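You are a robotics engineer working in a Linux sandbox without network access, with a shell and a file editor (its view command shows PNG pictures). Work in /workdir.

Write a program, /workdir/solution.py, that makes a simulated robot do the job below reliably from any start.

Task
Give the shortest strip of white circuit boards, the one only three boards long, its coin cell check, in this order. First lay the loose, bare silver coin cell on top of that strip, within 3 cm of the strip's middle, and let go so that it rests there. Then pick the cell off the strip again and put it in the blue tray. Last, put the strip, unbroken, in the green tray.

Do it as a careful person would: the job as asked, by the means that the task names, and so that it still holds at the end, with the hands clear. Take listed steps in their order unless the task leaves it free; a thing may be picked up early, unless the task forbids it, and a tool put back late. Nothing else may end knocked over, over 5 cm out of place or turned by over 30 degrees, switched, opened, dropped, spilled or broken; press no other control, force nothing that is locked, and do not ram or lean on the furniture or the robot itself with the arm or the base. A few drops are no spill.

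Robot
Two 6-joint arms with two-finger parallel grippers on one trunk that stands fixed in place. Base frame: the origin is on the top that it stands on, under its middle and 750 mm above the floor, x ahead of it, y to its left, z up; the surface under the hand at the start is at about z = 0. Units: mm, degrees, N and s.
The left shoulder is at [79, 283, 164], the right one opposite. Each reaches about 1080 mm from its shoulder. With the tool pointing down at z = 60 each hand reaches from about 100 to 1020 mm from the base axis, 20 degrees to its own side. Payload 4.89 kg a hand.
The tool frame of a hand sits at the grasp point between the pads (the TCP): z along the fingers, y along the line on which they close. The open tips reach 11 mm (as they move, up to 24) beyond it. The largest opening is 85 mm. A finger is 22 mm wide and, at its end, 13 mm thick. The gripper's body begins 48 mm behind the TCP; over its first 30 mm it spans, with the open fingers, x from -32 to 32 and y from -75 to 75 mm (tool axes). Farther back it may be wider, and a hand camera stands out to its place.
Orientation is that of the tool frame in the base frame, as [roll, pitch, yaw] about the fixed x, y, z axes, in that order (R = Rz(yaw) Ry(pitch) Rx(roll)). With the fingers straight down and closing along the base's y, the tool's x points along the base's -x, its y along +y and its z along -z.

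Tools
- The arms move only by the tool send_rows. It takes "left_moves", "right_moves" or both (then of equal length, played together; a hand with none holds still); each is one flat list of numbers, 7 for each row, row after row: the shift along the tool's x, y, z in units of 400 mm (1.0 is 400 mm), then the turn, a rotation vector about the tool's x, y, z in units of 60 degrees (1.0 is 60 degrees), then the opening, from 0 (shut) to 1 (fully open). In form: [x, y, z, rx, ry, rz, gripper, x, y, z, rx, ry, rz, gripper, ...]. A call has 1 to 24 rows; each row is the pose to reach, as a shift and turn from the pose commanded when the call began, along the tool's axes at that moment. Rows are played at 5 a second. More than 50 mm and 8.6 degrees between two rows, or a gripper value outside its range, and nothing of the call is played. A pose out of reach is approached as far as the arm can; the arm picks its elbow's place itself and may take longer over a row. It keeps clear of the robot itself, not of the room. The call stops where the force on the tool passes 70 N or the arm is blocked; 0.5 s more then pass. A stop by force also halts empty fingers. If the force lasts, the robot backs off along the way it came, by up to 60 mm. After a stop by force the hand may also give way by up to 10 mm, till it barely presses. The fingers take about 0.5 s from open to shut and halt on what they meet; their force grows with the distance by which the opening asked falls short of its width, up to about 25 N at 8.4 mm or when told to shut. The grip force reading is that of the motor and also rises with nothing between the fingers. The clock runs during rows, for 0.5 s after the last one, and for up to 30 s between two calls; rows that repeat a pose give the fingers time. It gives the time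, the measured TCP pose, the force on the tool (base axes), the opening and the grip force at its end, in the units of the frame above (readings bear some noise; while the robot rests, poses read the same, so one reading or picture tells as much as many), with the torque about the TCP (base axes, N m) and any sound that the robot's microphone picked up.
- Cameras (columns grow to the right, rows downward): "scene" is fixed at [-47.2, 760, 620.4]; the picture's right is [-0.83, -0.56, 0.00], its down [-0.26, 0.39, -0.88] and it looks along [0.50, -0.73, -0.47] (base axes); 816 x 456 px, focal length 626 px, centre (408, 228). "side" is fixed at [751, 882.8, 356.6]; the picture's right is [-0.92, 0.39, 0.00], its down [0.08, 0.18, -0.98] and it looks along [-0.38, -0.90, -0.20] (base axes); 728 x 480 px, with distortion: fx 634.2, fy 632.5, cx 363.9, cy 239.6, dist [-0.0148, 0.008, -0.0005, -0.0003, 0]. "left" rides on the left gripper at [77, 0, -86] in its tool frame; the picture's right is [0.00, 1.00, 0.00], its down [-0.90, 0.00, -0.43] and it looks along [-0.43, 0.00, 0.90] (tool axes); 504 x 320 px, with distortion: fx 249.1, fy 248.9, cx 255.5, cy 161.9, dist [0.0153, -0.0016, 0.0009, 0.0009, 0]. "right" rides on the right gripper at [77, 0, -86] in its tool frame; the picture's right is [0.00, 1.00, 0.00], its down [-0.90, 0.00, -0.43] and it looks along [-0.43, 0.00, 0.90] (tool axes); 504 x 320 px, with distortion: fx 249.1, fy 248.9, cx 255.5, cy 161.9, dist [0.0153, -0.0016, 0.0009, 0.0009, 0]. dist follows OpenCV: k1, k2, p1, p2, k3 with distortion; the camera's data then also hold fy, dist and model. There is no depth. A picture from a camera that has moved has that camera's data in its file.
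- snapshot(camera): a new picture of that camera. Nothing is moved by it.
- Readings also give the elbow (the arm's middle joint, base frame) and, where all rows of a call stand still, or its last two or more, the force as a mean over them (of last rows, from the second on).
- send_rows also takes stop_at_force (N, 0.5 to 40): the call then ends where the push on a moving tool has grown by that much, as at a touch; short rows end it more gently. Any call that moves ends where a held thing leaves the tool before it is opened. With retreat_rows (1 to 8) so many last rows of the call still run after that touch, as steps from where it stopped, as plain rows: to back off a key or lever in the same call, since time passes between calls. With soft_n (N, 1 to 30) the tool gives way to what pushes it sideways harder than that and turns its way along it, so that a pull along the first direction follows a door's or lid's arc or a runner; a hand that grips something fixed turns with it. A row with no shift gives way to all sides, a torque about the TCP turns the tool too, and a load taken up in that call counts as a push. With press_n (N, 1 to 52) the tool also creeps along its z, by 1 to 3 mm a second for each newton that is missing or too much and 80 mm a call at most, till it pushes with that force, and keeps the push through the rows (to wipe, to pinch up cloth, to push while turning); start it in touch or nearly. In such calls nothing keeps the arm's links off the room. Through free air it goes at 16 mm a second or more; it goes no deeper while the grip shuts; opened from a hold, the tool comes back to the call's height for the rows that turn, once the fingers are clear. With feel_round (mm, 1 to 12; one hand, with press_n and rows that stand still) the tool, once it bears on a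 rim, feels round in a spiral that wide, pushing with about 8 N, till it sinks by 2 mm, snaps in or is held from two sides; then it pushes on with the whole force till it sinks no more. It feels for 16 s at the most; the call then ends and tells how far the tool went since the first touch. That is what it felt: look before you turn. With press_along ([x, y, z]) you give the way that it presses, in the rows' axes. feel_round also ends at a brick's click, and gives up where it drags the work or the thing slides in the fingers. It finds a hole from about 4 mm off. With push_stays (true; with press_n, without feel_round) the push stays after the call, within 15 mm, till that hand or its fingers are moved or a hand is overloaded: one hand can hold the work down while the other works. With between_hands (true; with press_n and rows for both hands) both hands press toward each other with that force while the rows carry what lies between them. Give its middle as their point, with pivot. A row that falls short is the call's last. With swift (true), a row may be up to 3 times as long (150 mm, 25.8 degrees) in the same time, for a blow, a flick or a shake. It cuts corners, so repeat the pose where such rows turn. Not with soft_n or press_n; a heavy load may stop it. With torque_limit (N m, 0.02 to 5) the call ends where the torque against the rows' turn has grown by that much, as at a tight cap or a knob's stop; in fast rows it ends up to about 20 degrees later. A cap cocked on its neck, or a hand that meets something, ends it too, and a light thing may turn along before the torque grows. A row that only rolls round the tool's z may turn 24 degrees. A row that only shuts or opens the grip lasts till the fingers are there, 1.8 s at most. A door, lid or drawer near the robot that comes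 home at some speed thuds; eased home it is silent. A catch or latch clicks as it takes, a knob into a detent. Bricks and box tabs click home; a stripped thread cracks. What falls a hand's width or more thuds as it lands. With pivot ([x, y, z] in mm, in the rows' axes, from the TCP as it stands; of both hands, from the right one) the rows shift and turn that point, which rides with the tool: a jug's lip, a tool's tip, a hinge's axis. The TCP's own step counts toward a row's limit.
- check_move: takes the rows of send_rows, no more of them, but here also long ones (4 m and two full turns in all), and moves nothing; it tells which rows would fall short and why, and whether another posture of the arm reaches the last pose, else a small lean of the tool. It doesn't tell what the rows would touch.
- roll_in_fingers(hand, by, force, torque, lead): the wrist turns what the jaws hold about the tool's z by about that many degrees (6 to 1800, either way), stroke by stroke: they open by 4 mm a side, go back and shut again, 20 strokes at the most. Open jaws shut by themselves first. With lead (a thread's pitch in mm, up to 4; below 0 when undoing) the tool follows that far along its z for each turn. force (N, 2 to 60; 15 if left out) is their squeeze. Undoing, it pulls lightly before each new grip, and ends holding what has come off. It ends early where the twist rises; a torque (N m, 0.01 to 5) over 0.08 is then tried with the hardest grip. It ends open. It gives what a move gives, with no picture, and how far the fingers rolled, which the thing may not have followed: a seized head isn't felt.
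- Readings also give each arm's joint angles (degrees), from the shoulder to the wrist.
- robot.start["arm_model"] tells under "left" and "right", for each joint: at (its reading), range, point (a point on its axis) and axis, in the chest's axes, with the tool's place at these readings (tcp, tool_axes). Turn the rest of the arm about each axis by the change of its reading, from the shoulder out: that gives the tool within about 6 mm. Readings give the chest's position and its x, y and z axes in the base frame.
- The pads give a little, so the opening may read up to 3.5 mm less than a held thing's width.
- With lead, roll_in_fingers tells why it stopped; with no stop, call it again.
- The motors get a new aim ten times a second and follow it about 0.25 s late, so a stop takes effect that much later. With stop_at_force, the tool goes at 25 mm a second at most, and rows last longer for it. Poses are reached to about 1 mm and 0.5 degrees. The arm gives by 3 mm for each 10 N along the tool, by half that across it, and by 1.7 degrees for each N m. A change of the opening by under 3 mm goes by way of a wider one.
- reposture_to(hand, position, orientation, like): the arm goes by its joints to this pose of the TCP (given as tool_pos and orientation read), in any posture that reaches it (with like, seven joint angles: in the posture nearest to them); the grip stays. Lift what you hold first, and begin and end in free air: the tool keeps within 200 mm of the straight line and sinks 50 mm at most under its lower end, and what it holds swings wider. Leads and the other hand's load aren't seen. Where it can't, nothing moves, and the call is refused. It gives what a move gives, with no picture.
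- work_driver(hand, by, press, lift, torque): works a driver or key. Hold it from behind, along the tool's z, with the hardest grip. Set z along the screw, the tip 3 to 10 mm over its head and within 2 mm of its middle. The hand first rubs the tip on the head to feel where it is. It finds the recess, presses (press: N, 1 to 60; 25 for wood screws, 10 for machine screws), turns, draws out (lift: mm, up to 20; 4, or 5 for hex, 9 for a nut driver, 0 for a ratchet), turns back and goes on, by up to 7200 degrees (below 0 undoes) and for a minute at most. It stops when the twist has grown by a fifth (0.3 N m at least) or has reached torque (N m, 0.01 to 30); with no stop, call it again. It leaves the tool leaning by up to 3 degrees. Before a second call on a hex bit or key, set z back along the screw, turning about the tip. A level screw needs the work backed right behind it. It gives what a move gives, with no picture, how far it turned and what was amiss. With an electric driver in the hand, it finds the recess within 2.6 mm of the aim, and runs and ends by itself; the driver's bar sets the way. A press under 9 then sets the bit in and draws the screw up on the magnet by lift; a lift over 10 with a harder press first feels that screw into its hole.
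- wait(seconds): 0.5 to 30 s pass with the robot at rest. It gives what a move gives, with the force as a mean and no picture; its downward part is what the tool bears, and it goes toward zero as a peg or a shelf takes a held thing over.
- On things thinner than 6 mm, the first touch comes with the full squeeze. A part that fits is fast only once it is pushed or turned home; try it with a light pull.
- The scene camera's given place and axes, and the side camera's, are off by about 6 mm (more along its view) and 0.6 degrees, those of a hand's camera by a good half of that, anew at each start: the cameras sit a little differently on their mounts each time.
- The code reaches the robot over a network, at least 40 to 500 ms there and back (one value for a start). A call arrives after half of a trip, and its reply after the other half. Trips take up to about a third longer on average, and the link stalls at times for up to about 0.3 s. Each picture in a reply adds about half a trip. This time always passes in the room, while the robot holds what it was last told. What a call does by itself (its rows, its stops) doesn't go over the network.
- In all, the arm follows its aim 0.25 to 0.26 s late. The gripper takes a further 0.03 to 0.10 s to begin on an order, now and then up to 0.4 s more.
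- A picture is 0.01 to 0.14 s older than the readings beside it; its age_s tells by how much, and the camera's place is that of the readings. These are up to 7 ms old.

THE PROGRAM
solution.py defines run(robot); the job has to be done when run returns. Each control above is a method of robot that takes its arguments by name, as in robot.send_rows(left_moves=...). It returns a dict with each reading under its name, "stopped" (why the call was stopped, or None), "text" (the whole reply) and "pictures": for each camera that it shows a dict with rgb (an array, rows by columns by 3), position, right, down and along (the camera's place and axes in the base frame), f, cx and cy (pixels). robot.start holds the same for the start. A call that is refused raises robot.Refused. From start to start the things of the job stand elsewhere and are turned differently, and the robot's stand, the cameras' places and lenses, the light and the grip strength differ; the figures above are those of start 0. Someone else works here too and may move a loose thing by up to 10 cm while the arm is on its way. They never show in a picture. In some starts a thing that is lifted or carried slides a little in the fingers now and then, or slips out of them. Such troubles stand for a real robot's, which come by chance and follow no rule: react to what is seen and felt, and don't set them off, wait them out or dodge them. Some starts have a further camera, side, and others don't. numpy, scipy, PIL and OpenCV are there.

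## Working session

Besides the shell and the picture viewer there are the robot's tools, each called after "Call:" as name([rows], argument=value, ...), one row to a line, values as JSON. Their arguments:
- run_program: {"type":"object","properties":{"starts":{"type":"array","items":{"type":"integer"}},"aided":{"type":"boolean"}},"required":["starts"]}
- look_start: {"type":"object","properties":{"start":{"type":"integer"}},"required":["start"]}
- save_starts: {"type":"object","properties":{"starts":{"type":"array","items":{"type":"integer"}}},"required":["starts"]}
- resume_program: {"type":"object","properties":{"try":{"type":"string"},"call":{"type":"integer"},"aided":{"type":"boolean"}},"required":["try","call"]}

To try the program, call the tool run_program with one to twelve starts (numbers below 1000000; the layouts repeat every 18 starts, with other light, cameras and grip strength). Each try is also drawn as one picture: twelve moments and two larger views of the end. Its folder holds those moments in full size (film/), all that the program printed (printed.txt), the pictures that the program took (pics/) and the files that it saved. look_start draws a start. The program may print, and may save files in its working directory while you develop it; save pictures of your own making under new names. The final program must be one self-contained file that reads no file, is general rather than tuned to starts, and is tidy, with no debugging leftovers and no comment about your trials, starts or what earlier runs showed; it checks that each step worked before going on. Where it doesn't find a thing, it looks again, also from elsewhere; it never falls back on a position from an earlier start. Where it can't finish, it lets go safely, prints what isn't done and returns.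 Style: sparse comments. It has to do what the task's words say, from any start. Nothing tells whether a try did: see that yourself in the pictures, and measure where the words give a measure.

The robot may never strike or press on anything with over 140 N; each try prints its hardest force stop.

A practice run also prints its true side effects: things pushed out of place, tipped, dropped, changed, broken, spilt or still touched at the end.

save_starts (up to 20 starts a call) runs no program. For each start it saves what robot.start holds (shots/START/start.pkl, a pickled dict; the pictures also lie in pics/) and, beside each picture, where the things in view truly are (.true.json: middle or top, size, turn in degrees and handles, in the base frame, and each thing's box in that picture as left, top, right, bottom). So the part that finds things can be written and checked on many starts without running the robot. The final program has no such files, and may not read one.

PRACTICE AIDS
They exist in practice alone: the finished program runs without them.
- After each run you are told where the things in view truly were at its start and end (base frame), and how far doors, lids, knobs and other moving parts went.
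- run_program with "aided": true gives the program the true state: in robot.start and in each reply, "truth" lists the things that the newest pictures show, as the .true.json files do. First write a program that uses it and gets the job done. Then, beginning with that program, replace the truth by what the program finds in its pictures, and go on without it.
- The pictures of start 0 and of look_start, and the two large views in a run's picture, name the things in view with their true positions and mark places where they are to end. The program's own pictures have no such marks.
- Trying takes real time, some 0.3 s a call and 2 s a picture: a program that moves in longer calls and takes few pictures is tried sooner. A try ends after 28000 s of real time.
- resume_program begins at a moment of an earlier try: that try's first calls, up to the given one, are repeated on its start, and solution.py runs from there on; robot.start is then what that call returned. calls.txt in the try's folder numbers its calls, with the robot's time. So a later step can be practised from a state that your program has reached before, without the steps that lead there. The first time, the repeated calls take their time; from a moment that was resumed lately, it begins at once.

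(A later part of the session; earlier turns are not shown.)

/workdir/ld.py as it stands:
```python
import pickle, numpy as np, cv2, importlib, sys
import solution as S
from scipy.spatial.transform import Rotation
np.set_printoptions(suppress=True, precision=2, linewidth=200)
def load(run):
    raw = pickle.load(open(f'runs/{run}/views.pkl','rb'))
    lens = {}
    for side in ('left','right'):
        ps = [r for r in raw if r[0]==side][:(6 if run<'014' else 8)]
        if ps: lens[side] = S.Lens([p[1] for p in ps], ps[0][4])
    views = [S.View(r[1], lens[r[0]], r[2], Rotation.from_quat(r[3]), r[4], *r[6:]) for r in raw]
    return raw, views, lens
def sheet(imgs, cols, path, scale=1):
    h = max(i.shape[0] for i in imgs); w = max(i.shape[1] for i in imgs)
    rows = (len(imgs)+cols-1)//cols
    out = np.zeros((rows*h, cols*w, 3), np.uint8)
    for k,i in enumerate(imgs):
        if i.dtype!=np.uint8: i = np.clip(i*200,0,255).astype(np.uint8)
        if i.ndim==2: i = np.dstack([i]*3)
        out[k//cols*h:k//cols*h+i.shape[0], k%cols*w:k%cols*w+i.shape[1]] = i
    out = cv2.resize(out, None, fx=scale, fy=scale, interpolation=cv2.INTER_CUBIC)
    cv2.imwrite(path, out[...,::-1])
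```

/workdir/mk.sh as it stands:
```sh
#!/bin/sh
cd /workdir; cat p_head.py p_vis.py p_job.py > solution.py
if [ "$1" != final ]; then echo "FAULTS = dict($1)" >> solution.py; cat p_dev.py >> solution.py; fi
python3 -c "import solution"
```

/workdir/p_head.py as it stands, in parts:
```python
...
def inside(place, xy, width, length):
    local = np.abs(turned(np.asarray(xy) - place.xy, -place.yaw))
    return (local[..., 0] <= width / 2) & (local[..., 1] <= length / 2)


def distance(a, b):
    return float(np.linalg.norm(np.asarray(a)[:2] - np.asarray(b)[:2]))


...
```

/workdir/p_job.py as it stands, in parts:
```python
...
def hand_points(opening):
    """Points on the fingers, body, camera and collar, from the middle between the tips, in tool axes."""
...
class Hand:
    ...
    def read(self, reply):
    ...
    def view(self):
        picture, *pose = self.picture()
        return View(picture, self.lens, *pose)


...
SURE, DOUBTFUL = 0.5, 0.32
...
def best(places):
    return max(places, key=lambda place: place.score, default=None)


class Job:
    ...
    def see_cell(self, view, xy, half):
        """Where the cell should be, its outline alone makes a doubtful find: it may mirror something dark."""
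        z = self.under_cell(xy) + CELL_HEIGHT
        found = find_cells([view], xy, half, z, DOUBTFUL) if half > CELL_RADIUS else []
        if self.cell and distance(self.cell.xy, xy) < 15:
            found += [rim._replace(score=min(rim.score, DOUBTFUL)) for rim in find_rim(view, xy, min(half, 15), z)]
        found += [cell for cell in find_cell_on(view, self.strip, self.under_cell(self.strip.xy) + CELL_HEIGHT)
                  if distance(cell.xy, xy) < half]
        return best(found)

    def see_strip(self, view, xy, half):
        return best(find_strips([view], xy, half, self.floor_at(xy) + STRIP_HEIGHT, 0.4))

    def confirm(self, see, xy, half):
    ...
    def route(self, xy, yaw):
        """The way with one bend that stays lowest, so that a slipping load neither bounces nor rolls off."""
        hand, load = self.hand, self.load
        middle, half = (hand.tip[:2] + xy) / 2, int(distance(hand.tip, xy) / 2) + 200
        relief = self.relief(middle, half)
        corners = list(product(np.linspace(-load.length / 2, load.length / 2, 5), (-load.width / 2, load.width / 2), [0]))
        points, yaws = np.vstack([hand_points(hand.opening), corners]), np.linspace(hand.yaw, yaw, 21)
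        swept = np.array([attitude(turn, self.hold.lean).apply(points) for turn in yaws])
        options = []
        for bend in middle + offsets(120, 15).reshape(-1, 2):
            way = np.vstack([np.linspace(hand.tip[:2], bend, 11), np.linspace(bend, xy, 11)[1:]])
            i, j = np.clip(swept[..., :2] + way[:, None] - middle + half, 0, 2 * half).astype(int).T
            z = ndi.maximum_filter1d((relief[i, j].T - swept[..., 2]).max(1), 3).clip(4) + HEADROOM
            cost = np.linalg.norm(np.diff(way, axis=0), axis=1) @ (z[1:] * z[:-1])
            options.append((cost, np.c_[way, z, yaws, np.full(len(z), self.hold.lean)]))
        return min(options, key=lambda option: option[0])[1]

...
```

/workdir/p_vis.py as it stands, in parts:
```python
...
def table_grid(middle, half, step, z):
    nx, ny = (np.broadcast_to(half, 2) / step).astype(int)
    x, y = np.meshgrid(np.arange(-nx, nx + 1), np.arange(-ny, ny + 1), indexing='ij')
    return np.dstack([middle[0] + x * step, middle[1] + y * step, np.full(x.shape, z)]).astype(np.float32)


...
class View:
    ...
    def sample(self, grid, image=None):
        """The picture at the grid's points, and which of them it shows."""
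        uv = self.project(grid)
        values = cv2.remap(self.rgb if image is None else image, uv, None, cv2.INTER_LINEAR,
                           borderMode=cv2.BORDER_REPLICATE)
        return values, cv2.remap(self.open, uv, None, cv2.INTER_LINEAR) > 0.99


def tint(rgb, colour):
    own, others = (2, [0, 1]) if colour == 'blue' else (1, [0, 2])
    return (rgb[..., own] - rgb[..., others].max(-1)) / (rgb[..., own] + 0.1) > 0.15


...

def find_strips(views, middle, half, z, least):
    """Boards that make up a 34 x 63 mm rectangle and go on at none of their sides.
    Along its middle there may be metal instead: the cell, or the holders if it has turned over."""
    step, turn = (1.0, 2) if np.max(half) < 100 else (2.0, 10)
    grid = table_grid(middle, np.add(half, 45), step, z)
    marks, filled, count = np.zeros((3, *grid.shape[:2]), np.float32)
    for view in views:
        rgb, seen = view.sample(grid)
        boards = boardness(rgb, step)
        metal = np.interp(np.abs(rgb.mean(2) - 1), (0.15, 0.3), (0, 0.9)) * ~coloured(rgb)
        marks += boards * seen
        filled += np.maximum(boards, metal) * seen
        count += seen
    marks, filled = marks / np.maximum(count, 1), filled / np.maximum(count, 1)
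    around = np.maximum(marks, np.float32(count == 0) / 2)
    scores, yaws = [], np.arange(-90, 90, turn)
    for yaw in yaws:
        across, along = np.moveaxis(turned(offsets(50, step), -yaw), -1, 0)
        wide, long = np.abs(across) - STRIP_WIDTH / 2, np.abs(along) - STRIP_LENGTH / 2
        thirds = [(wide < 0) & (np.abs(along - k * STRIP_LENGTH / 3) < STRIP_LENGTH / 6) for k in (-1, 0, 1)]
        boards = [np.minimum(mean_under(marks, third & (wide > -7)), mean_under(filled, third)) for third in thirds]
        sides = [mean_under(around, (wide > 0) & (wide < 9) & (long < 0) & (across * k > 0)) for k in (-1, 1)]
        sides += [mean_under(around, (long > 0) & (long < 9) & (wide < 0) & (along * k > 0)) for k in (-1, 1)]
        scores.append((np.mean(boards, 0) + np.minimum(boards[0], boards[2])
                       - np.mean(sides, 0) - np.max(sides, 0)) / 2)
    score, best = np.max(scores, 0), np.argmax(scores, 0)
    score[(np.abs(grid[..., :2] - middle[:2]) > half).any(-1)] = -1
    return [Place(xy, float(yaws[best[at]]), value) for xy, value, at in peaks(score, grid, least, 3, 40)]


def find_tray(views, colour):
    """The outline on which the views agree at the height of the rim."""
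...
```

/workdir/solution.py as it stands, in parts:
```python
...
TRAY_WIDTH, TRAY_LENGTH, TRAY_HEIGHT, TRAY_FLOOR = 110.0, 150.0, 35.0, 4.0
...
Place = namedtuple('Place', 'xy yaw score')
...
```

View /workdir/v/a.png

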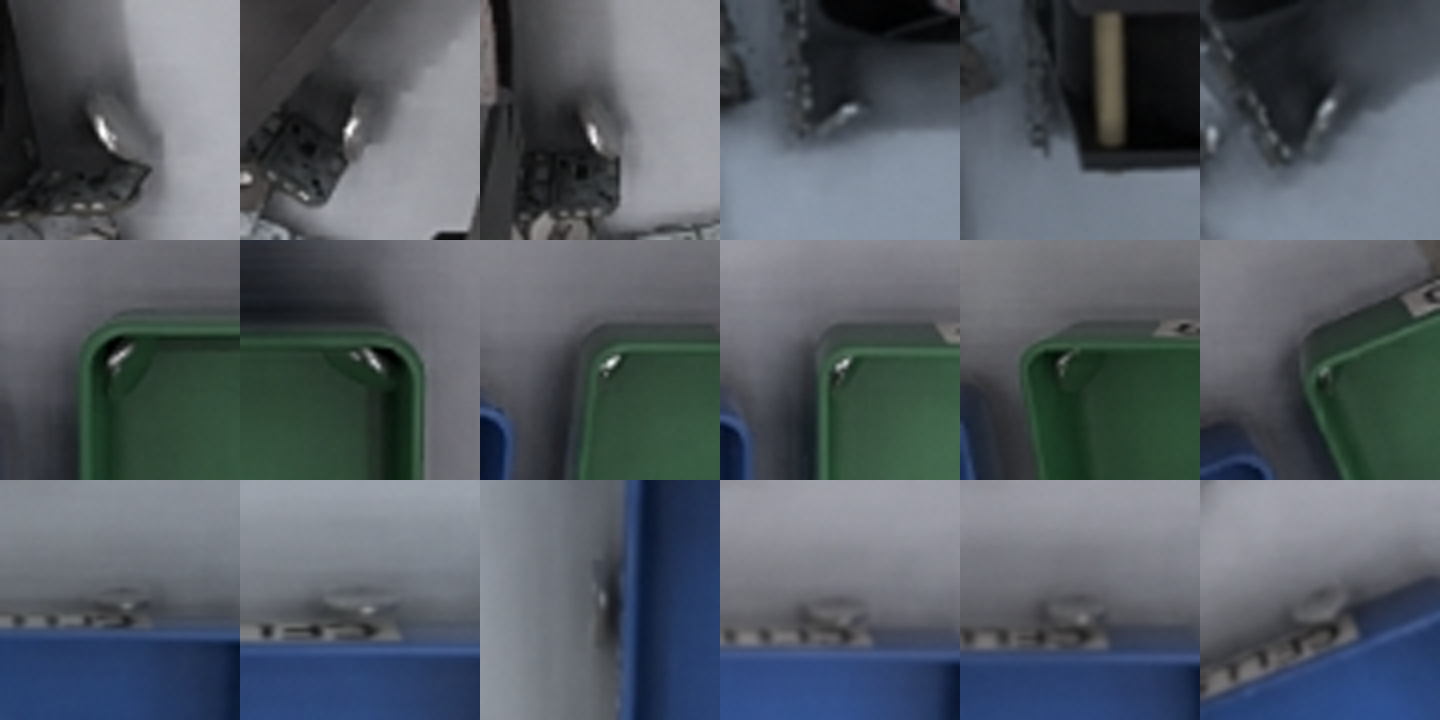

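```bash
cd /workdir && cat > t28.py <<'E'
from ld import *
import glob
from scipy import ndimage as ndi
def speck(view,tray,colour):
    grid=S.table_grid(tray.xy,100,1.0,S.TRAY_HEIGHT)
    rgb,seen=view.sample(grid)
    own=S.tint(rgb,colour)
    odd=ndi.binary_fill_holes(own)&~own&seen&(rgb.mean(2)>0.3)&S.inside(tray,grid[...,:2],S.TRAY_WIDTH-6,S.TRAY_LENGTH-6)
    return int(odd.sum())
neg=[];pos=[]
for run in sorted(d.split('/')[1] for d in glob.glob('runs/*/views.pkl') if d.split('/')[1]>'016'):
  raw,views,lens=load(run)
  for colour in ('blue','green'):
    tray=S.find_tray(views[:16],colour)
    for i,r in enumerate(raw):
        if S.distance(r[2],tray.xy)>75 or not 140<r[2][2]<200: continue
        ins=[k for k in('coin cell','shortest circuit board strip') if S.inside(tray,np.array(r[5][k][0][:2]),115,155)]
        n=speck(views[i],tray,colour)
        if not ins: neg.append((n,run,i,colour))
        elif ins==['coin cell']: pos.append((n,run,i,colour,r[5]['coin cell'][2]))
print(len(neg),sorted(neg)[-8:]); print(len(pos),sorted(pos)[:10])
E
python3 t28.py
```

```text
26 [(0, '020_start53', 50, 'green'), (0, '021_start57', 35, 'blue'), (0, '021_start57', 36, 'blue'), (0, '021_start58', 36, 'green'), (0, '021_start59', 38, 'green'), (2, '016_start1', 31, 'green'), (3, '021_start59', 37, 'green'), (9, '016_start19', 27, 'green')]
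55 [(25, '016_start33', 23, 'green', 118), (33, '016_start33', 24, 'green', 118), (192, '017_start38', 30, 'blue', 0), (204, '017_start38', 23, 'blue', 0), (216, '021_start61', 33, 'blue', 0), (217, '020_start45', 37, 'blue', 0), (217, '021_start61', 45, 'blue', 0), (218, '021_start58', 32, 'blue', 0), (219, '020_start52', 26, 'blue', 0), (220, '021_start58', 44, 'blue', 0)]
```

```bash
cd /workdir && python3 - <<'E'
def rep(a,b):
    global s
    assert s.count(a)==1,a
    s=s.replace(a,b)
s=open('p_vis.py').read()
rep('''def find_strips(''','''def glints_in_blue(view, tray):
    """A cell on its edge shows only as a glint amid the tray's colour."""
    grid = table_grid(tray.xy, 100, 1.0, TRAY_HEIGHT)
    rgb, seen = view.sample(grid)
    blue = tint(rgb, 'blue')
    glint = ndi.binary_fill_holes(blue) & ~blue & seen & (rgb.mean(2) > 0.3)
    return (glint & inside(tray, grid[..., :2], TRAY_WIDTH - 6, TRAY_LENGTH - 6)).sum() > 15


def find_strips(''')
open('p_vis.py','w').write(s)
s=open('p_job.py').read()
rep("""                  if distance(cell.xy, xy) < half]
        return best(found)
""","""                  if distance(cell.xy, xy) < half]
        tray = self.trays['blue']
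        if not found and inside(tray, xy, TRAY_WIDTH, TRAY_LENGTH) and glints_in_blue(view, tray):
            return Place(tray.xy, 0.0, DOUBTFUL)
        return best(found)
""")
open('p_job.py','w').write(s)
E
./mk.sh final; awk 'length>120{print FILENAME": "FNR": "length}' solution.py; python3 -m pyflakes solution.py 2>&1 | head; grep -n '#' solution.py; grep -nE 'open\(|pickle|truth|import' solution.py; wc -l solution.py
```

```text
solution.py: 710: 122
python3.13: No module named pyflakes
16:# A thing's width lies along its yaw, its length across it.
50:# ---------------------------------------------------------------- pictures
186:# ---------------------------------------------------------------- finding things
398:# ---------------------------------------------------------------- arms
481:# ---------------------------------------------------------------- the job
491:# The left hand's x, y and lean; the right hand mirrors them.
494:# Lean, shift along the pads and their cost. A leaning hand grips with the pads' low corners.
511:    # -- getting about
538:    # -- looking
656:    # -- choosing how to come down
722:    # -- taking and putting
756:        # The tips come down as they shut. The thin cell needs them to stay on the surface.
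885:    # -- the three steps, each repeated until a picture shows it done
3:from collections import namedtuple
4:from itertools import chain, product
6:import cv2
7:import numpy as np
8:from scipy import ndimage as ndi
9:from scipy.spatial.transform import Rotation
955 solution.py
```

```bash
cd /workdir && python3 - <<'E'
def rep(a,b):
    global s
    assert s.count(a)==1,a
    s=s.replace(a,b)
s=open('p_job.py').read()
rep("""        corners = list(product(np.linspace(-load.length / 2, load.length / 2, 5), (-load.width / 2, load.width / 2), [0]))
        points, yaws = np.vstack([hand_points(hand.opening), corners]), np.linspace(hand.yaw, yaw, 21)
""","""        edges = [(x * load.length, y * load.width, 0) for x in np.linspace(-0.5, 0.5, 5) for y in (-0.5, 0.5)]
        points, yaws = np.vstack([hand_points(hand.opening), edges]), np.linspace(hand.yaw, yaw, 21)
""")
open('p_job.py','w').write(s)
E
./mk.sh final; python3 - <<'E'
import ast,re
src=open('/workdir/solution.py').read(); t=ast.parse(src)
names=[n.name for n in ast.walk(t) if isinstance(n,(ast.FunctionDef,ast.ClassDef))]+[x.id for n in t.body if isinstance(n,ast.Assign) for tg in n.targets for x in ast.walk(tg) if isinstance(x,ast.Name)]
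print([n for n in names if len(re.findall(r'\b'+n+r'\b',src))<2])
E
cp solution.py final_a.py
```

```text
['run']
```

Call:
run_program(starts=[108,109,110,111,112,113,114,115,116])

```text
start 108: the program ran to its end; ended at 257 s after 110 calls; force stops 0; side effects: none; picture: runs/022_start108/film.png
truly, at the start (base frame, mm): coin cell middle [279.0, 102.0, 2.0], turned 171.0 degrees; shortest circuit board strip middle [510.0, 87.0, 3.0], turned 9.0 degrees; parts tray middle [645.0, -120.0, 18.0], turned 90.0 degrees; parts tray middle [625.0, 50.0, 18.0], turned 90.0 degrees; clipper lever middle [575.0, -215.0, 7.0], turned to -0.0 degrees (shut 0.0, open 35.0); nail clipper middle [574.0, -216.0, 3.0], turned to 0.0 degrees (shut -100.0, open 100.0); key bunch middle [562.0, -249.0, 2.0], turned 90.0 degrees; door key middle [585.0, -238.0, 1.0], turned to 0.0 degrees (shut -100.0, open 100.0); plastic pry pick middle [569.0, -271.0, 2.0], turned 90.0 degrees; mobile phone middle [609.0, -304.0, 5.0], turned 122.0 degrees; camera rig middle [564.0, 327.0, 22.0], turned 90.0 degrees; camera lead middle [495.0, 296.0, 3.0]; strip of 13 circuit boards middle [387.0, -246.0, 15.0], turned -94.0 degrees; camera lead middle [464.0, 353.0, 11.0]; camera lead middle [680.0, 220.0, 3.0]; small circuit board middle [443.0, 221.0, 3.0], turned -155.0 degrees
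truly, at the end (base frame, mm): coin cell middle [645.0, -121.0, 6.0], turned -1.0 degrees; shortest circuit board strip middle [626.0, 52.0, 7.0], turned 0.0 degrees; parts tray middle [645.0, -120.0, 18.0], turned 90.0 degrees; parts tray middle [625.0, 50.0, 18.0], turned 90.0 degrees; clipper lever middle [575.0, -215.0, 7.0], turned to -0.0 degrees (shut 0.0, open 35.0); nail clipper middle [574.0, -216.0, 3.0], turned to 0.0 degrees (shut -100.0, open 100.0); door key middle [585.0, -238.0, 1.0], turned to 0.0 degrees (shut -100.0, open 100.0); key bunch middle [562.0, -249.0, 2.0], turned 90.0 degrees; parts tray middle [410.0, -610.0, 18.0], turned 87.0 degrees; plastic pry pick middle [569.0, -271.0, 2.0], turned 90.0 degrees; mobile phone middle [609.0, -304.0, 5.0], turned 122.0 degrees; strip of 14 circuit boards middle [372.0, -286.0, 3.0], turned -93.0 degrees; camera lead plug middle [689.0, 120.0, 3.0], turned 90.0 degrees; strip of 13 circuit boards middle [385.0, -257.0, 9.0], turned 88.0 degrees; strip of 13 circuit boards middle [387.0, -246.0, 15.0], turned -94.0 degrees; strip of 14 circuit boards middle [393.0, -250.0, 3.0], turned -92.0 degrees
truly, parts that move: clipper lever turns from 0 (shut) to 35 (open) degrees: -0 at the start, -0 to -0 on the way, -0 at the end; nail clipper turns from -100 (shut) to 100 (open) degrees: 0 at the start, 0 to 0 on the way, 0 at the end; door key turns from -100 (shut) to 100 (open) degrees: 0 at the start, 0 to 0 on the way, 0 at the end; record button slides from 0 (shut) to 2 (open) mm: -0 at the start, -0 to -0 on the way, -0 at the end; fan rotor turns from 0 (shut) to 360 (open) degrees: 0 at the start, 0 to 0 on the way, 0 at the end; socket switch turns from -11 (shut) to 11 (open) degrees: -11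 at the start, -11 to -11 on the way, -11 at the end
Done: the cell was laid on the strip and is in the blue tray; the strip is in the green tray.

start 109: the program ran to its end; ended at 286 s after 125 calls; force stops 0; side effects: none; picture: runs/022_start109/film.png
truly, at the start (base frame, mm): coin cell middle [466.0, 83.0, 2.0], turned 146.0 degrees; shortest circuit board strip middle [560.0, -13.0, 3.0], turned 9.0 degrees; parts tray middle [695.0, -220.0, 18.0], turned 90.0 degrees; parts tray middle [675.0, -50.0, 18.0], turned 90.0 degrees; clipper lever middle [625.0, -315.0, 7.0], turned to -0.0 degrees (shut 0.0, open 35.0); door key middle [636.0, -337.0, 1.0], turned to 0.0 degrees (shut -100.0, open 100.0); nail clipper middle [624.0, -316.0, 3.0], turned to 0.0 degrees (shut -100.0, open 100.0); key bunch middle [613.0, -349.0, 2.0], turned 90.0 degrees; mobile phone middle [659.0, -404.0, 5.0], turned 122.0 degrees; plastic pry pick middle [619.0, -371.0, 2.0], turned 90.0 degrees; camera rig middle [614.0, 227.0, 22.0], turned 90.0 degrees; camera lead middle [545.0, 197.0, 3.0]; camera lead middle [514.0, 254.0, 11.0]; camera lead middle [516.0, 265.0, 12.0]; bundled lead middle [481.0, 194.0, 11.0], turned 90.0 degrees; record button middle [435.0, 284.0, 42.0], slid to -0.0 (shut 0.0, open 2.0)
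truly, at the end (base frame, mm): coin cell middle [693.0, -218.0, 6.0], turned 136.0 degrees; shortest circuit board strip middle [674.0, -53.0, 7.0], turned 0.0 degrees; parts tray middle [695.0, -220.0, 18.0], turned 90.0 degrees; parts tray middle [675.0, -50.0, 18.0], turned 90.0 degrees; strip of 7 circuit boards middle [491.0, 475.0, 22.0], turned -127.0 degrees; clipper lever middle [625.0, -315.0, 7.0], turned to -0.0 degrees (shut 0.0, open 35.0); nail clipper middle [624.0, -316.0, 3.0], turned to 0.0 degrees (shut -100.0, open 100.0); strip of 13 circuit boards middle [526.0, 452.0, 16.0], turned -123.0 degrees; door key middle [636.0, -337.0, 1.0], turned to 0.0 degrees (shut -100.0, open 100.0); key bunch middle [613.0, -349.0, 2.0], turned 90.0 degrees; strip of 13 circuit boards middle [543.0, 440.0, 9.0], turned -125.0 degrees; tester arm middle [362.0, 657.0, 55.0], turned to -40.0 degrees (shut -40.0, open 0.0); plastic pry pick middle [619.0, -371.0, 2.0], turned 90.0 degrees; strip of 14 circuit boards middle [559.0, 469.0, 3.0], turned 54.0 degrees; power bank lead middle [414.0, 355.0, 6.0]; strip of 14 circuit boards middle [553.0, 422.0, 3.0], turned -125.0 degrees
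truly, parts that move: clipper lever turns from 0 (shut) to 35 (open) degrees: -0 at the start, -0 to -0 on the way, -0 at the end; door key turns from -100 (shut) to 100 (open) degrees: 0 at the start, 0 to 0 on the way, 0 at the end; nail clipper turns from -100 (shut) to 100 (open) degrees: 0 at the start, 0 to 0 on the way, 0 at the end; record button slides from 0 (shut) to 2 (open) mm: -0 at the start, -0 to -0 on the way, -0 at the end; tester arm turns from -40 (shut) to 0 (open) degrees: -40 at the start, -40 to -40 on the way, -40 at the end; fan rotor turns from 0 (shut) to 360 (open) degrees: 0 at the start, 0 to 0 on the way, 0 at the end; socket switch turns from -11 (shut) to 11 (open) degrees: -11 at the start, -11 to -11 on the way, -11 at the end; key link turns from -80 (shut) to 80 (open) degrees: 0 at the start, 0 to 0 on the way, 0 at the end
Done: the cell was laid on the strip and is in the blue tray; the strip is in the green tray.

start 110: the program ran to its end; ended at 237 s after 107 calls; force stops 0; side effects: none; picture: runs/022_start110/film.png
truly, at the start (base frame, mm): coin cell middle [534.0, 16.0, 2.0], turned 98.0 degrees; shortest circuit board strip middle [560.0, 87.0, 3.0], turned 9.0 degrees; parts tray middle [695.0, -120.0, 18.0], turned 90.0 degrees; parts tray middle [675.0, 50.0, 18.0], turned 90.0 degrees; camera rig middle [614.0, 327.0, 22.0], turned 90.0 degrees; camera lead middle [545.0, 297.0, 3.0]; camera lead middle [730.0, 220.0, 3.0]; camera lead middle [514.0, 354.0, 11.0]; camera lead middle [516.0, 365.0, 12.0]; mobile phone middle [659.0, -304.0, 5.0], turned 122.0 degrees; camera lead middle [523.0, 369.0, 3.0]; bundled lead middle [481.0, 294.0, 11.0], turned 90.0 degrees; small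 circuit board middle [493.0, 221.0, 3.0], turned -155.0 degrees; plastic pry pick middle [619.0, -271.0, 2.0], turned 90.0 degrees; key bunch middle [612.0, -249.0, 2.0], turned 90.0 degrees; door key middle [636.0, -237.0, 1.0], turned to 0.0 degrees (shut -100.0, open 100.0)
truly, at the end (base frame, mm): coin cell middle [691.0, -122.0, 5.0], turned 79.0 degrees; shortest circuit board strip middle [675.0, 49.0, 7.0], turned 0.0 degrees; parts tray middle [695.0, -120.0, 17.0], turned 90.0 degrees; parts tray middle [675.0, 50.0, 18.0], turned 90.0 degrees; record button middle [435.0, 384.0, 42.0], slid to -0.0 (shut 0.0, open 2.0); clipper lever middle [625.0, -215.0, 7.0], turned to -0.0 degrees (shut 0.0, open 35.0); nail clipper middle [624.0, -216.0, 3.0], turned to 0.0 degrees (shut -100.0, open 100.0); door key middle [636.0, -237.0, 1.0], turned to 0.0 degrees (shut -100.0, open 100.0); recorder box middle [439.0, 382.0, 21.0], turned 70.0 degrees; power bank lead middle [414.0, 455.0, 6.0]; strip of 7 circuit boards middle [491.0, 575.0, 22.0], turned -127.0 degrees; strip of 13 circuit boards middle [526.0, 552.0, 16.0], turned -123.0 degrees; key bunch middle [612.0, -249.0, 2.0], turned 90.0 degrees; strip of 10 circuit boards middle [537.0, 474.0, 9.0], turned -125.0 degrees; plastic pry pick middle [619.0, -271.0, 2.0], turned 90.0 degrees; strip of 13 circuit boards middle [543.0, 540.0, 9.0], turned -125.0 degrees
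truly, parts that move: door key turns from -100 (shut) to 100 (open) degrees: 0 at the start, 0 to 0 on the way, 0 at the end; record button slides from 0 (shut) to 2 (open) mm: -0 at the start, -0 to -0 on the way, -0 at the end; clipper lever turns from 0 (shut) to 35 (open) degrees: -0 at the start, -0 to -0 on the way, -0 at the end; nail clipper turns from -100 (shut) to 100 (open) degrees: 0 at the start, 0 to 0 on the way, 0 at the end; fan rotor turns from 0 (shut) to 360 (open) degrees: 0 at the start, 0 to 0 on the way, 0 at the end; socket switch turns from -11 (shut) to 11 (open) degrees: -11 at the start, -11 to -11 on the way, -11 at the end; key link turns from -80 (shut) to 80 (open) degrees: 0 at the start, 0 to 0 on the way, 0 at the end
Done: the cell was laid on the strip and is in the blue tray; the strip is in the green tray.

start 111: the program ran to its end; ended at 293 s after 108 calls; force stops 0; side effects: none; picture: runs/022_start111/film.png
truly, at the start (base frame, mm): coin cell middle [487.0, 202.0, 2.0], turned 47.0 degrees; shortest circuit board strip middle [560.0, 137.0, 3.0], turned 9.0 degrees; parts tray middle [695.0, -70.0, 18.0], turned 90.0 degrees; parts tray middle [675.0, 100.0, 18.0], turned 90.0 degrees; camera rig middle [614.0, 377.0, 22.0], turned 90.0 degrees; camera lead middle [516.0, 415.0, 12.0]; camera lead middle [514.0, 404.0, 11.0]; camera lead middle [545.0, 347.0, 3.0]; record button middle [435.0, 434.0, 42.0], slid to -0.0 (shut 0.0, open 2.0); camera lead middle [523.0, 419.0, 3.0]; bundled lead middle [481.0, 344.0, 11.0], turned 90.0 degrees; recorder box middle [439.0, 432.0, 21.0], turned 70.0 degrees; strip of 12 circuit boards middle [554.0, 512.0, 3.0], turned -123.0 degrees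; strip of 10 circuit boards middle [537.0, 524.0, 9.0], turned -125.0 degrees; clipper lever middle [625.0, -165.0, 7.0], turned to -0.0 degrees (shut 0.0, open 35.0); small circuit board middle [493.0, 271.0, 3.0], turned -155.0 degrees
truly, at the end (base frame, mm): coin cell middle [693.0, -69.0, 6.0], turned 39.0 degrees; shortest circuit board strip middle [674.0, 100.0, 7.0], turned 0.0 degrees; parts tray middle [695.0, -70.0, 18.0], turned 90.0 degrees; parts tray middle [675.0, 100.0, 18.0], turned 90.0 degrees; clipper lever middle [625.0, -165.0, 7.0], turned to -0.0 degrees (shut 0.0, open 35.0); nail clipper middle [624.0, -166.0, 3.0], turned to 0.0 degrees (shut -100.0, open 100.0); parts tray middle [460.0, -560.0, 18.0], turned 87.0 degrees; door key middle [635.0, -187.0, 1.0], turned to 0.0 degrees (shut -100.0, open 100.0); key bunch middle [612.0, -199.0, 2.0], turned 90.0 degrees; plastic pry pick middle [619.0, -221.0, 2.0], turned 90.0 degrees; mobile phone middle [659.0, -254.0, 5.0], turned 122.0 degrees; camera lead plug middle [739.0, 171.0, 3.0], turned 90.0 degrees; strip of 14 circuit boards middle [422.0, -236.0, 3.0], turned -93.0 degrees; strip of 15 circuit boards middle [442.0, -121.0, 4.0], turned -87.0 degrees; strip of 15 circuit boards middle [431.0, -98.0, 9.0], turned -87.0 degrees; strip of 14 circuit boards middle [423.0, -101.0, 17.0], turned -82.0 degrees
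truly, parts that move: record button slides from 0 (shut) to 2 (open) mm: -0 at the start, -0 to -0 on the way, -0 at the end; clipper lever turns from 0 (shut) to 35 (open) degrees: -0 at the start, -0 to -0 on the way, -0 at the end; nail clipper turns from -100 (shut) to 100 (open) degrees: 0 at the start, 0 to 0 on the way, 0 at the end; door key turns from -100 (shut) to 100 (open) degrees: 0 at the start, 0 to 0 on the way, 0 at the end; fan rotor turns from 0 (shut) to 360 (open) degrees: 0 at the start, 0 to 0 on the way, 0 at the end; socket switch turns from -11 (shut) to 11 (open) degrees: -11 at the start, -11 to -11 on the way, -11 at the end; key link turns from -80 (shut) to 80 (open) degrees: 0 at the start, 0 to 0 on the way, 0 at the end
Done: the cell was laid on the strip and is in the blue tray; the strip is in the green tray.

start 112: the program ran to its end; ended at 246 s after 108 calls; force stops 0; side effects: none; picture: runs/022_start112/film.png
truly, at the start (base frame, mm): coin cell middle [585.0, 310.0, 2.0], turned -26.0 degrees; shortest circuit board strip middle [510.0, 187.0, 3.0], turned 9.0 degrees; parts tray middle [645.0, -20.0, 18.0], turned 90.0 degrees; parts tray middle [625.0, 150.0, 18.0], turned 90.0 degrees; strip of 10 circuit boards middle [487.0, 574.0, 9.0], turned -125.0 degrees; camera lead middle [466.0, 465.0, 12.0]; strip of 12 circuit boards middle [505.0, 562.0, 3.0], turned -123.0 degrees; camera rig middle [564.0, 427.0, 22.0], turned 90.0 degrees; camera lead middle [464.0, 453.0, 11.0]; record button middle [385.0, 483.0, 42.0], slid to -0.0 (shut 0.0, open 2.0); camera lead middle [473.0, 469.0, 3.0]; strip of 14 circuit boards middle [503.0, 621.0, 3.0], turned -125.0 degrees; recorder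 box middle [389.0, 482.0, 21.0], turned 70.0 degrees; strip of 13 circuit boards middle [494.0, 640.0, 9.0], turned -125.0 degrees; camera lead middle [495.0, 396.0, 3.0]; strip of 13 circuit boards middle [476.0, 652.0, 16.0], turned -123.0 degrees
truly, at the end (base frame, mm): coin cell middle [642.0, -22.0, 6.0], turned -110.0 degrees; shortest circuit board strip middle [626.0, 148.0, 7.0], turned 0.0 degrees; parts tray middle [645.0, -20.0, 18.0], turned 90.0 degrees; parts tray middle [625.0, 150.0, 18.0], turned 90.0 degrees; clipper lever middle [575.0, -115.0, 7.0], turned to -0.0 degrees (shut 0.0, open 35.0); parts tray middle [410.0, -510.0, 18.0], turned 87.0 degrees; nail clipper middle [574.0, -116.0, 3.0], turned to 0.0 degrees (shut -100.0, open 100.0); door key middle [585.0, -138.0, 1.0], turned to 0.0 degrees (shut -100.0, open 100.0); key bunch middle [562.0, -149.0, 2.0], turned 90.0 degrees; plastic pry pick middle [569.0, -171.0, 2.0], turned 90.0 degrees; mobile phone middle [609.0, -204.0, 5.0], turned 122.0 degrees; camera lead plug middle [689.0, 220.0, 3.0], turned 90.0 degrees; strip of 15 circuit boards middle [392.0, -71.0, 4.0], turned -87.0 degrees; strip of 15 circuit boards middle [381.0, -48.0, 9.0], turned -87.0 degrees; strip of 14 circuit boards middle [373.0, -51.0, 17.0], turned -82.0 degrees; strip of 14 circuit boards middle [383.0, -27.0, 3.0], turned -82.0 degrees
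truly, parts that move: record button slides from 0 (shut) to 2 (open) mm: -0 at the start, -0 to -0 on the way, -0 at the end; door key turns from -100 (shut) to 100 (open) degrees: 0 at the start, 0 to 0 on the way, 0 at the end; clipper lever turns from 0 (shut) to 35 (open) degrees: -0 at the start, -0 to -0 on the way, -0 at the end; nail clipper turns from -100 (shut) to 100 (open) degrees: 0 at the start, 0 to 0 on the way, 0 at the end; fan rotor turns from 0 (shut) to 360 (open) degrees: 0 at the start, 0 to 0 on the way, 0 at the end; socket switch turns from -11 (shut) to 11 (open) degrees: -11 at the start, -11 to -11 on the way, -11 at the end; key link turns from -80 (shut) to 80 (open) degrees: 0 at the start, 0 to 0 on the way, 0 at the end
Done: the cell was laid on the strip and is in the blue tray; the strip is in the green tray.

start 113: the program ran to its end; ended at 254 s after 108 calls; force stops 0; side effects: none; picture: runs/022_start113/film.png
truly, at the start (base frame, mm): coin cell middle [594.0, 148.0, 2.0], turned -103.0 degrees; shortest circuit board strip middle [560.0, 87.0, 3.0], turned 9.0 degrees; parts tray middle [695.0, -120.0, 18.0], turned 90.0 degrees; parts tray middle [675.0, 50.0, 18.0], turned 90.0 degrees; camera rig middle [614.0, 327.0, 22.0], turned 90.0 degrees; camera lead middle [516.0, 365.0, 12.0]; camera lead middle [514.0, 353.0, 11.0]; camera lead middle [545.0, 296.0, 3.0]; camera lead middle [523.0, 369.0, 3.0]; record button middle [435.0, 383.0, 42.0], slid to -0.0 (shut 0.0, open 2.0); bundled lead middle [481.0, 294.0, 11.0], turned 90.0 degrees; recorder box middle [439.0, 382.0, 21.0], turned 70.0 degrees; strip of 12 circuit boards middle [555.0, 462.0, 3.0], turned -123.0 degrees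; strip of 13 circuit boards middle [416.0, -218.0, 27.0], turned 74.0 degrees; strip of 10 circuit boards middle [537.0, 474.0, 9.0], turned -125.0 degrees; small circuit board middle [493.0, 221.0, 3.0], turned -155.0 degrees
truly, at the end (base frame, mm): coin cell middle [690.0, -118.0, 6.0], turned -69.0 degrees; shortest circuit board strip middle [674.0, 50.0, 7.0], turned 0.0 degrees; parts tray middle [695.0, -120.0, 18.0], turned 90.0 degrees; parts tray middle [675.0, 50.0, 18.0], turned 90.0 degrees; record button middle [435.0, 383.0, 42.0], slid to -0.0 (shut 0.0, open 2.0); clipper lever middle [625.0, -215.0, 7.0], turned to -0.0 degrees (shut 0.0, open 35.0); nail clipper middle [624.0, -216.0, 3.0], turned to 0.0 degrees (shut -100.0, open 100.0); strip of 7 circuit boards middle [491.0, 574.0, 22.0], turned -127.0 degrees; door key middle [635.0, -238.0, 1.0], turned to 0.0 degrees (shut -100.0, open 100.0); power bank lead middle [414.0, 454.0, 6.0]; recorder box middle [439.0, 382.0, 21.0], turned 70.0 degrees; strip of 13 circuit boards middle [526.0, 552.0, 16.0], turned -123.0 degrees; strip of 10 circuit boards middle [537.0, 474.0, 9.0], turned -125.0 degrees; key bunch middle [612.0, -249.0, 2.0], turned 90.0 degrees; strip of 13 circuit boards middle [544.0, 540.0, 9.0], turned -125.0 degrees; plastic pry pick middle [619.0, -271.0, 2.0], turned 90.0 degrees
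truly, parts that move: record button slides from 0 (shut) to 2 (open) mm: -0 at the start, -0 to -0 on the way, -0 at the end; clipper lever turns from 0 (shut) to 35 (open) degrees: -0 at the start, -0 to -0 on the way, -0 at the end; door key turns from -100 (shut) to 100 (open) degrees: 0 at the start, 0 to 0 on the way, 0 at the end; nail clipper turns from -100 (shut) to 100 (open) degrees: 0 at the start, 0 to 0 on the way, 0 at the end; fan rotor turns from 0 (shut) to 360 (open) degrees: 0 at the start, 0 to 0 on the way, 0 at the end; socket switch turns from -11 (shut) to 11 (open) degrees: -11 at the start, -11 to -11 on the way, -11 at the end; key link turns from -80 (shut) to 80 (open) degrees: 0 at the start, 0 to 0 on the way, 0 at the end
Done: the cell was laid on the strip and is in the blue tray; the strip is in the green tray.

start 114: the program ran to its end; ended at 248 s after 108 calls; force stops 0; side effects: none; picture: runs/022_start114/film.png
truly, at the start (base frame, mm): coin cell middle [501.0, 112.0, 2.0], turned 46.0 degrees; shortest circuit board strip middle [560.0, 87.0, 3.0], turned 9.0 degrees; parts tray middle [695.0, -120.0, 18.0], turned 90.0 degrees; parts tray middle [675.0, 50.0, 18.0], turned 90.0 degrees; mobile phone middle [659.0, -304.0, 5.0], turned 122.0 degrees; plastic pry pick middle [619.0, -271.0, 2.0], turned 90.0 degrees; clipper lever middle [625.0, -215.0, 7.0], turned to -0.0 degrees (shut 0.0, open 35.0); key bunch middle [612.0, -249.0, 2.0], turned 90.0 degrees; door key middle [635.0, -238.0, 1.0], turned to 0.0 degrees (shut -100.0, open 100.0); nail clipper middle [624.0, -216.0, 3.0], turned to 0.0 degrees (shut -100.0, open 100.0); strip of 13 circuit boards middle [437.0, -246.0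, 15.0], turned -94.0 degrees; strip of 14 circuit boards middle [443.0, -250.0, 3.0], turned -92.0 degrees; strip of 13 circuit boards middle [435.0, -257.0, 9.0], turned 88.0 degrees; strip of 14 circuit boards middle [440.0, -215.0, 9.0], turned 91.0 degrees; strip of 14 circuit boards middle [429.0, -210.0, 16.0], turned -91.0 degrees; strip of 13 circuit boards middle [416.0, -218.0, 27.0], turned 74.0 degrees
truly, at the end (base frame, mm): coin cell middle [695.0, -122.0, 6.0], turned 25.0 degrees; shortest circuit board strip middle [676.0, 49.0, 7.0], turned 0.0 degrees; parts tray middle [695.0, -120.0, 18.0], turned 90.0 degrees; parts tray middle [675.0, 50.0, 18.0], turned 90.0 degrees; record button middle [435.0, 383.0, 42.0], slid to -0.0 (shut 0.0, open 2.0); clipper lever middle [625.0, -215.0, 7.0], turned to -0.0 degrees (shut 0.0, open 35.0); nail clipper middle [624.0, -216.0, 3.0], turned to 0.0 degrees (shut -100.0, open 100.0); door key middle [635.0, -238.0, 1.0], turned to 0.0 degrees (shut -100.0, open 100.0); recorder box middle [439.0, 382.0, 21.0], turned 70.0 degrees; power bank lead middle [414.0, 454.0, 6.0]; strip of 7 circuit boards middle [491.0, 574.0, 22.0], turned -127.0 degrees; key bunch middle [612.0, -249.0, 2.0], turned 90.0 degrees; strip of 13 circuit boards middle [526.0, 552.0, 16.0], turned -123.0 degrees; strip of 10 circuit boards middle [537.0, 474.0, 9.0], turned -125.0 degrees; plastic pry pick middle [619.0, -271.0, 2.0], turned 90.0 degrees; strip of 13 circuit boards middle [544.0, 540.0, 9.0], turned -125.0 degrees
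truly, parts that move: clipper lever turns from 0 (shut) to 35 (open) degrees: -0 at the start, -0 to -0 on the way, -0 at the end; door key turns from -100 (shut) to 100 (open) degrees: 0 at the start, 0 to 0 on the way, 0 at the end; nail clipper turns from -100 (shut) to 100 (open) degrees: 0 at the start, 0 to 0 on the way, 0 at the end; record button slides from 0 (shut) to 2 (open) mm: -0 at the start, -0 to -0 on the way, -0 at the end; fan rotor turns from 0 (shut) to 360 (open) degrees: 0 at the start, 0 to 0 on the way, 0 at the end; socket switch turns from -11 (shut) to 11 (open) degrees: -11 at the start, -11 to -11 on the way, -11 at the end; key link turns from -80 (shut) to 80 (open) degrees: 0 at the start, 0 to 0 on the way, 0 at the end
Done: the cell was laid on the strip and is in the blue tray; the strip is in the green tray.

start 115: the program ran to its end; ended at 241 s after 108 calls; force stops 0; side effects: none; picture: runs/022_start115/film.png
truly, at the start (base frame, mm): coin cell middle [515.0, 57.0, 2.0], turned -154.0 degrees; shortest circuit board strip middle [560.0, 87.0, 3.0], turned 9.0 degrees; parts tray middle [695.0, -120.0, 18.0], turned 90.0 degrees; parts tray middle [675.0, 50.0, 18.0], turned 90.0 degrees; strip of 13 circuit boards middle [416.0, -218.0, 27.0], turned 74.0 degrees; strip of 14 circuit boards middle [429.0, -210.0, 16.0], turned -91.0 degrees; strip of 13 circuit boards middle [437.0, -246.0, 15.0], turned -94.0 degrees; strip of 14 circuit boards middle [440.0, -215.0, 9.0], turned 91.0 degrees; strip of 14 circuit boards middle [423.0, -151.0, 17.0], turned -82.0 degrees; strip of 11 circuit boards middle [395.0, -182.0, 23.0], turned 87.0 degrees; strip of 15 circuit boards middle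 [442.0, -208.0, 3.0], turned -89.0 degrees; strip of 14 circuit boards middle [421.0, -181.0, 12.0], turned 94.0 degrees; strip of 13 circuit boards middle [435.0, -257.0, 9.0], turned 88.0 degrees; strip of 15 circuit boards middle [442.0, -171.0, 4.0], turned -87.0 degrees; strip of 14 circuit boards middle [443.0, -250.0, 3.0], turned -92.0 degrees; strip of 15 circuit boards middle [431.0, -148.0, 9.0], turned -87.0 degrees
truly, at the end (base frame, mm): coin cell middle [693.0, -123.0, 6.0], turned 165.0 degrees; shortest circuit board strip middle [673.0, 49.0, 7.0], turned 0.0 degrees; parts tray middle [695.0, -120.0, 18.0], turned 90.0 degrees; parts tray middle [675.0, 50.0, 18.0], turned 90.0 degrees; record button middle [435.0, 383.0, 42.0], slid to -0.0 (shut 0.0, open 2.0); clipper lever middle [625.0, -215.0, 7.0], turned to -0.0 degrees (shut 0.0, open 35.0); nail clipper middle [624.0, -216.0, 3.0], turned to 0.0 degrees (shut -100.0, open 100.0); recorder box middle [439.0, 382.0, 21.0], turned 70.0 degrees; door key middle [635.0, -238.0, 1.0], turned to 0.0 degrees (shut -100.0, open 100.0); strip of 7 circuit boards middle [491.0, 574.0, 22.0], turned -127.0 degrees; strip of 13 circuit boards middle [526.0, 552.0, 16.0], turned -123.0 degrees; strip of 10 circuit boards middle [537.0, 474.0, 9.0], turned -125.0 degrees; key bunch middle [612.0, -249.0, 2.0], turned 90.0 degrees; strip of 13 circuit boards middle [544.0, 540.0, 9.0], turned -125.0 degrees; plastic pry pick middle [619.0, -271.0, 2.0], turned 90.0 degrees; strip of 12 circuit boards middle [555.0, 462.0, 3.0], turned -123.0 degrees
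truly, parts that move: record button slides from 0 (shut) to 2 (open) mm: -0 at the start, -0 to -0 on the way, -0 at the end; clipper lever turns from 0 (shut) to 35 (open) degrees: -0 at the start, -0 to -0 on the way, -0 at the end; door key turns from -100 (shut) to 100 (open) degrees: 0 at the start, 0 to 0 on the way, 0 at the end; nail clipper turns from -100 (shut) to 100 (open) degrees: 0 at the start, 0 to 0 on the way, 0 at the end; fan rotor turns from 0 (shut) to 360 (open) degrees: 0 at the start, 0 to 0 on the way, 0 at the end; socket switch turns from -11 (shut) to 11 (open) degrees: -11 at the start, -11 to -11 on the way, -11 at the end; key link turns from -80 (shut) to 80 (open) degrees: 0 at the start, 0 to 0 on the way, 0 at the end
Done: the cell was laid on the strip and is in the blue tray; the strip is in the green tray.

start 116: the program ran to its end; ended at 250 s after 109 calls; force stops 0; side effects: none; picture: runs/022_start116/film.png
truly, at the start (base frame, mm): coin cell middle [574.0, 187.0, 2.0], turned -26.0 degrees; shortest circuit board strip middle [510.0, 87.0, 3.0], turned 9.0 degrees; parts tray middle [645.0, -120.0, 18.0], turned 90.0 degrees; parts tray middle [625.0, 50.0, 18.0], turned 90.0 degrees; mobile phone middle [609.0, -304.0, 5.0], turned 122.0 degrees; plastic pry pick middle [569.0, -271.0, 2.0], turned 90.0 degrees; clipper lever middle [575.0, -215.0, 7.0], turned to -0.0 degrees (shut 0.0, open 35.0); door key middle [585.0, -238.0, 1.0], turned to 0.0 degrees (shut -100.0, open 100.0); key bunch middle [562.0, -249.0, 2.0], turned 90.0 degrees; nail clipper middle [574.0, -216.0, 3.0], turned to 0.0 degrees (shut -100.0, open 100.0); camera rig middle [564.0, 327.0, 22.0], turned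 90.0 degrees; record button middle [385.0, 383.0, 42.0], slid to -0.0 (shut 0.0, open 2.0); camera lead middle [466.0, 365.0, 12.0]; camera lead middle [464.0, 353.0, 11.0]; camera lead middle [495.0, 296.0, 3.0]; camera lead middle [473.0, 369.0, 3.0]
truly, at the end (base frame, mm): coin cell middle [647.0, -122.0, 6.0], turned -48.0 degrees; shortest circuit board strip middle [624.0, 49.0, 7.0], turned 0.0 degrees; parts tray middle [646.0, -121.0, 18.0], turned 90.0 degrees; parts tray middle [625.0, 49.0, 18.0], turned 90.0 degrees; clipper lever middle [575.0, -215.0, 7.0], turned to -0.0 degrees (shut 0.0, open 35.0); nail clipper middle [574.0, -216.0, 3.0], turned to 0.0 degrees (shut -100.0, open 100.0); door key middle [585.0, -238.0, 1.0], turned to 0.0 degrees (shut -100.0, open 100.0); key bunch middle [562.0, -249.0, 2.0], turned 90.0 degrees; parts tray middle [410.0, -610.0, 18.0], turned 87.0 degrees; plastic pry pick middle [569.0, -271.0, 2.0], turned 90.0 degrees; mobile phone middle [609.0, -304.0, 5.0], turned 122.0 degrees; strip of 14 circuit boards middle [372.0, -286.0, 3.0], turned -93.0 degrees; camera lead plug middle [689.0, 120.0, 3.0], turned 90.0 degrees; strip of 13 circuit boards middle [385.0, -257.0, 9.0], turned 88.0 degrees; strip of 13 circuit boards middle [387.0, -246.0, 15.0], turned -94.0 degrees; strip of 14 circuit boards middle [393.0, -250.0, 3.0], turned -92.0 degrees
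truly, parts that move: clipper lever turns from 0 (shut) to 35 (open) degrees: -0 at the start, -0 to -0 on the way, -0 at the end; door key turns from -100 (shut) to 100 (open) degrees: 0 at the start, 0 to 0 on the way, 0 at the end; nail clipper turns from -100 (shut) to 100 (open) degrees: 0 at the start, 0 to 0 on the way, 0 at the end; record button slides from 0 (shut) to 2 (open) mm: -0 at the start, -0 to -0 on the way, -0 at the end; fan rotor turns from 0 (shut) to 360 (open) degrees: 0 at the start, 0 to 0 on the way, 0 at the end; socket switch turns from -11 (shut) to 11 (open) degrees: -11 at the start, -11 to -11 on the way, -11 at the end; key link turns from -80 (shut) to 80 (open) degrees: 0 at the start, 0 to 0 on the way, 0 at the end
Done: the cell was laid on the strip and is in the blue tray; the strip is in the green tray.
```

```bash
cd /workdir; cmp solution.py final_a.py && echo same; wc -l solution.py; ls runs | tail -3; ls runs/022* | head -30
```

```text
same
955 solution.py
022_start114
022_start115
022_start116
runs/022_start108:
calls.txt
film
film.png
pics
printed.txt
solution.py

runs/022_start109:
calls.txt
film
film.png
pics
printed.txt
solution.py

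runs/022_start110:
calls.txt
film
film.png
pics
printed.txt
solution.py

runs/022_start111:
calls.txt
film
film.png
pics
printed.txt
```

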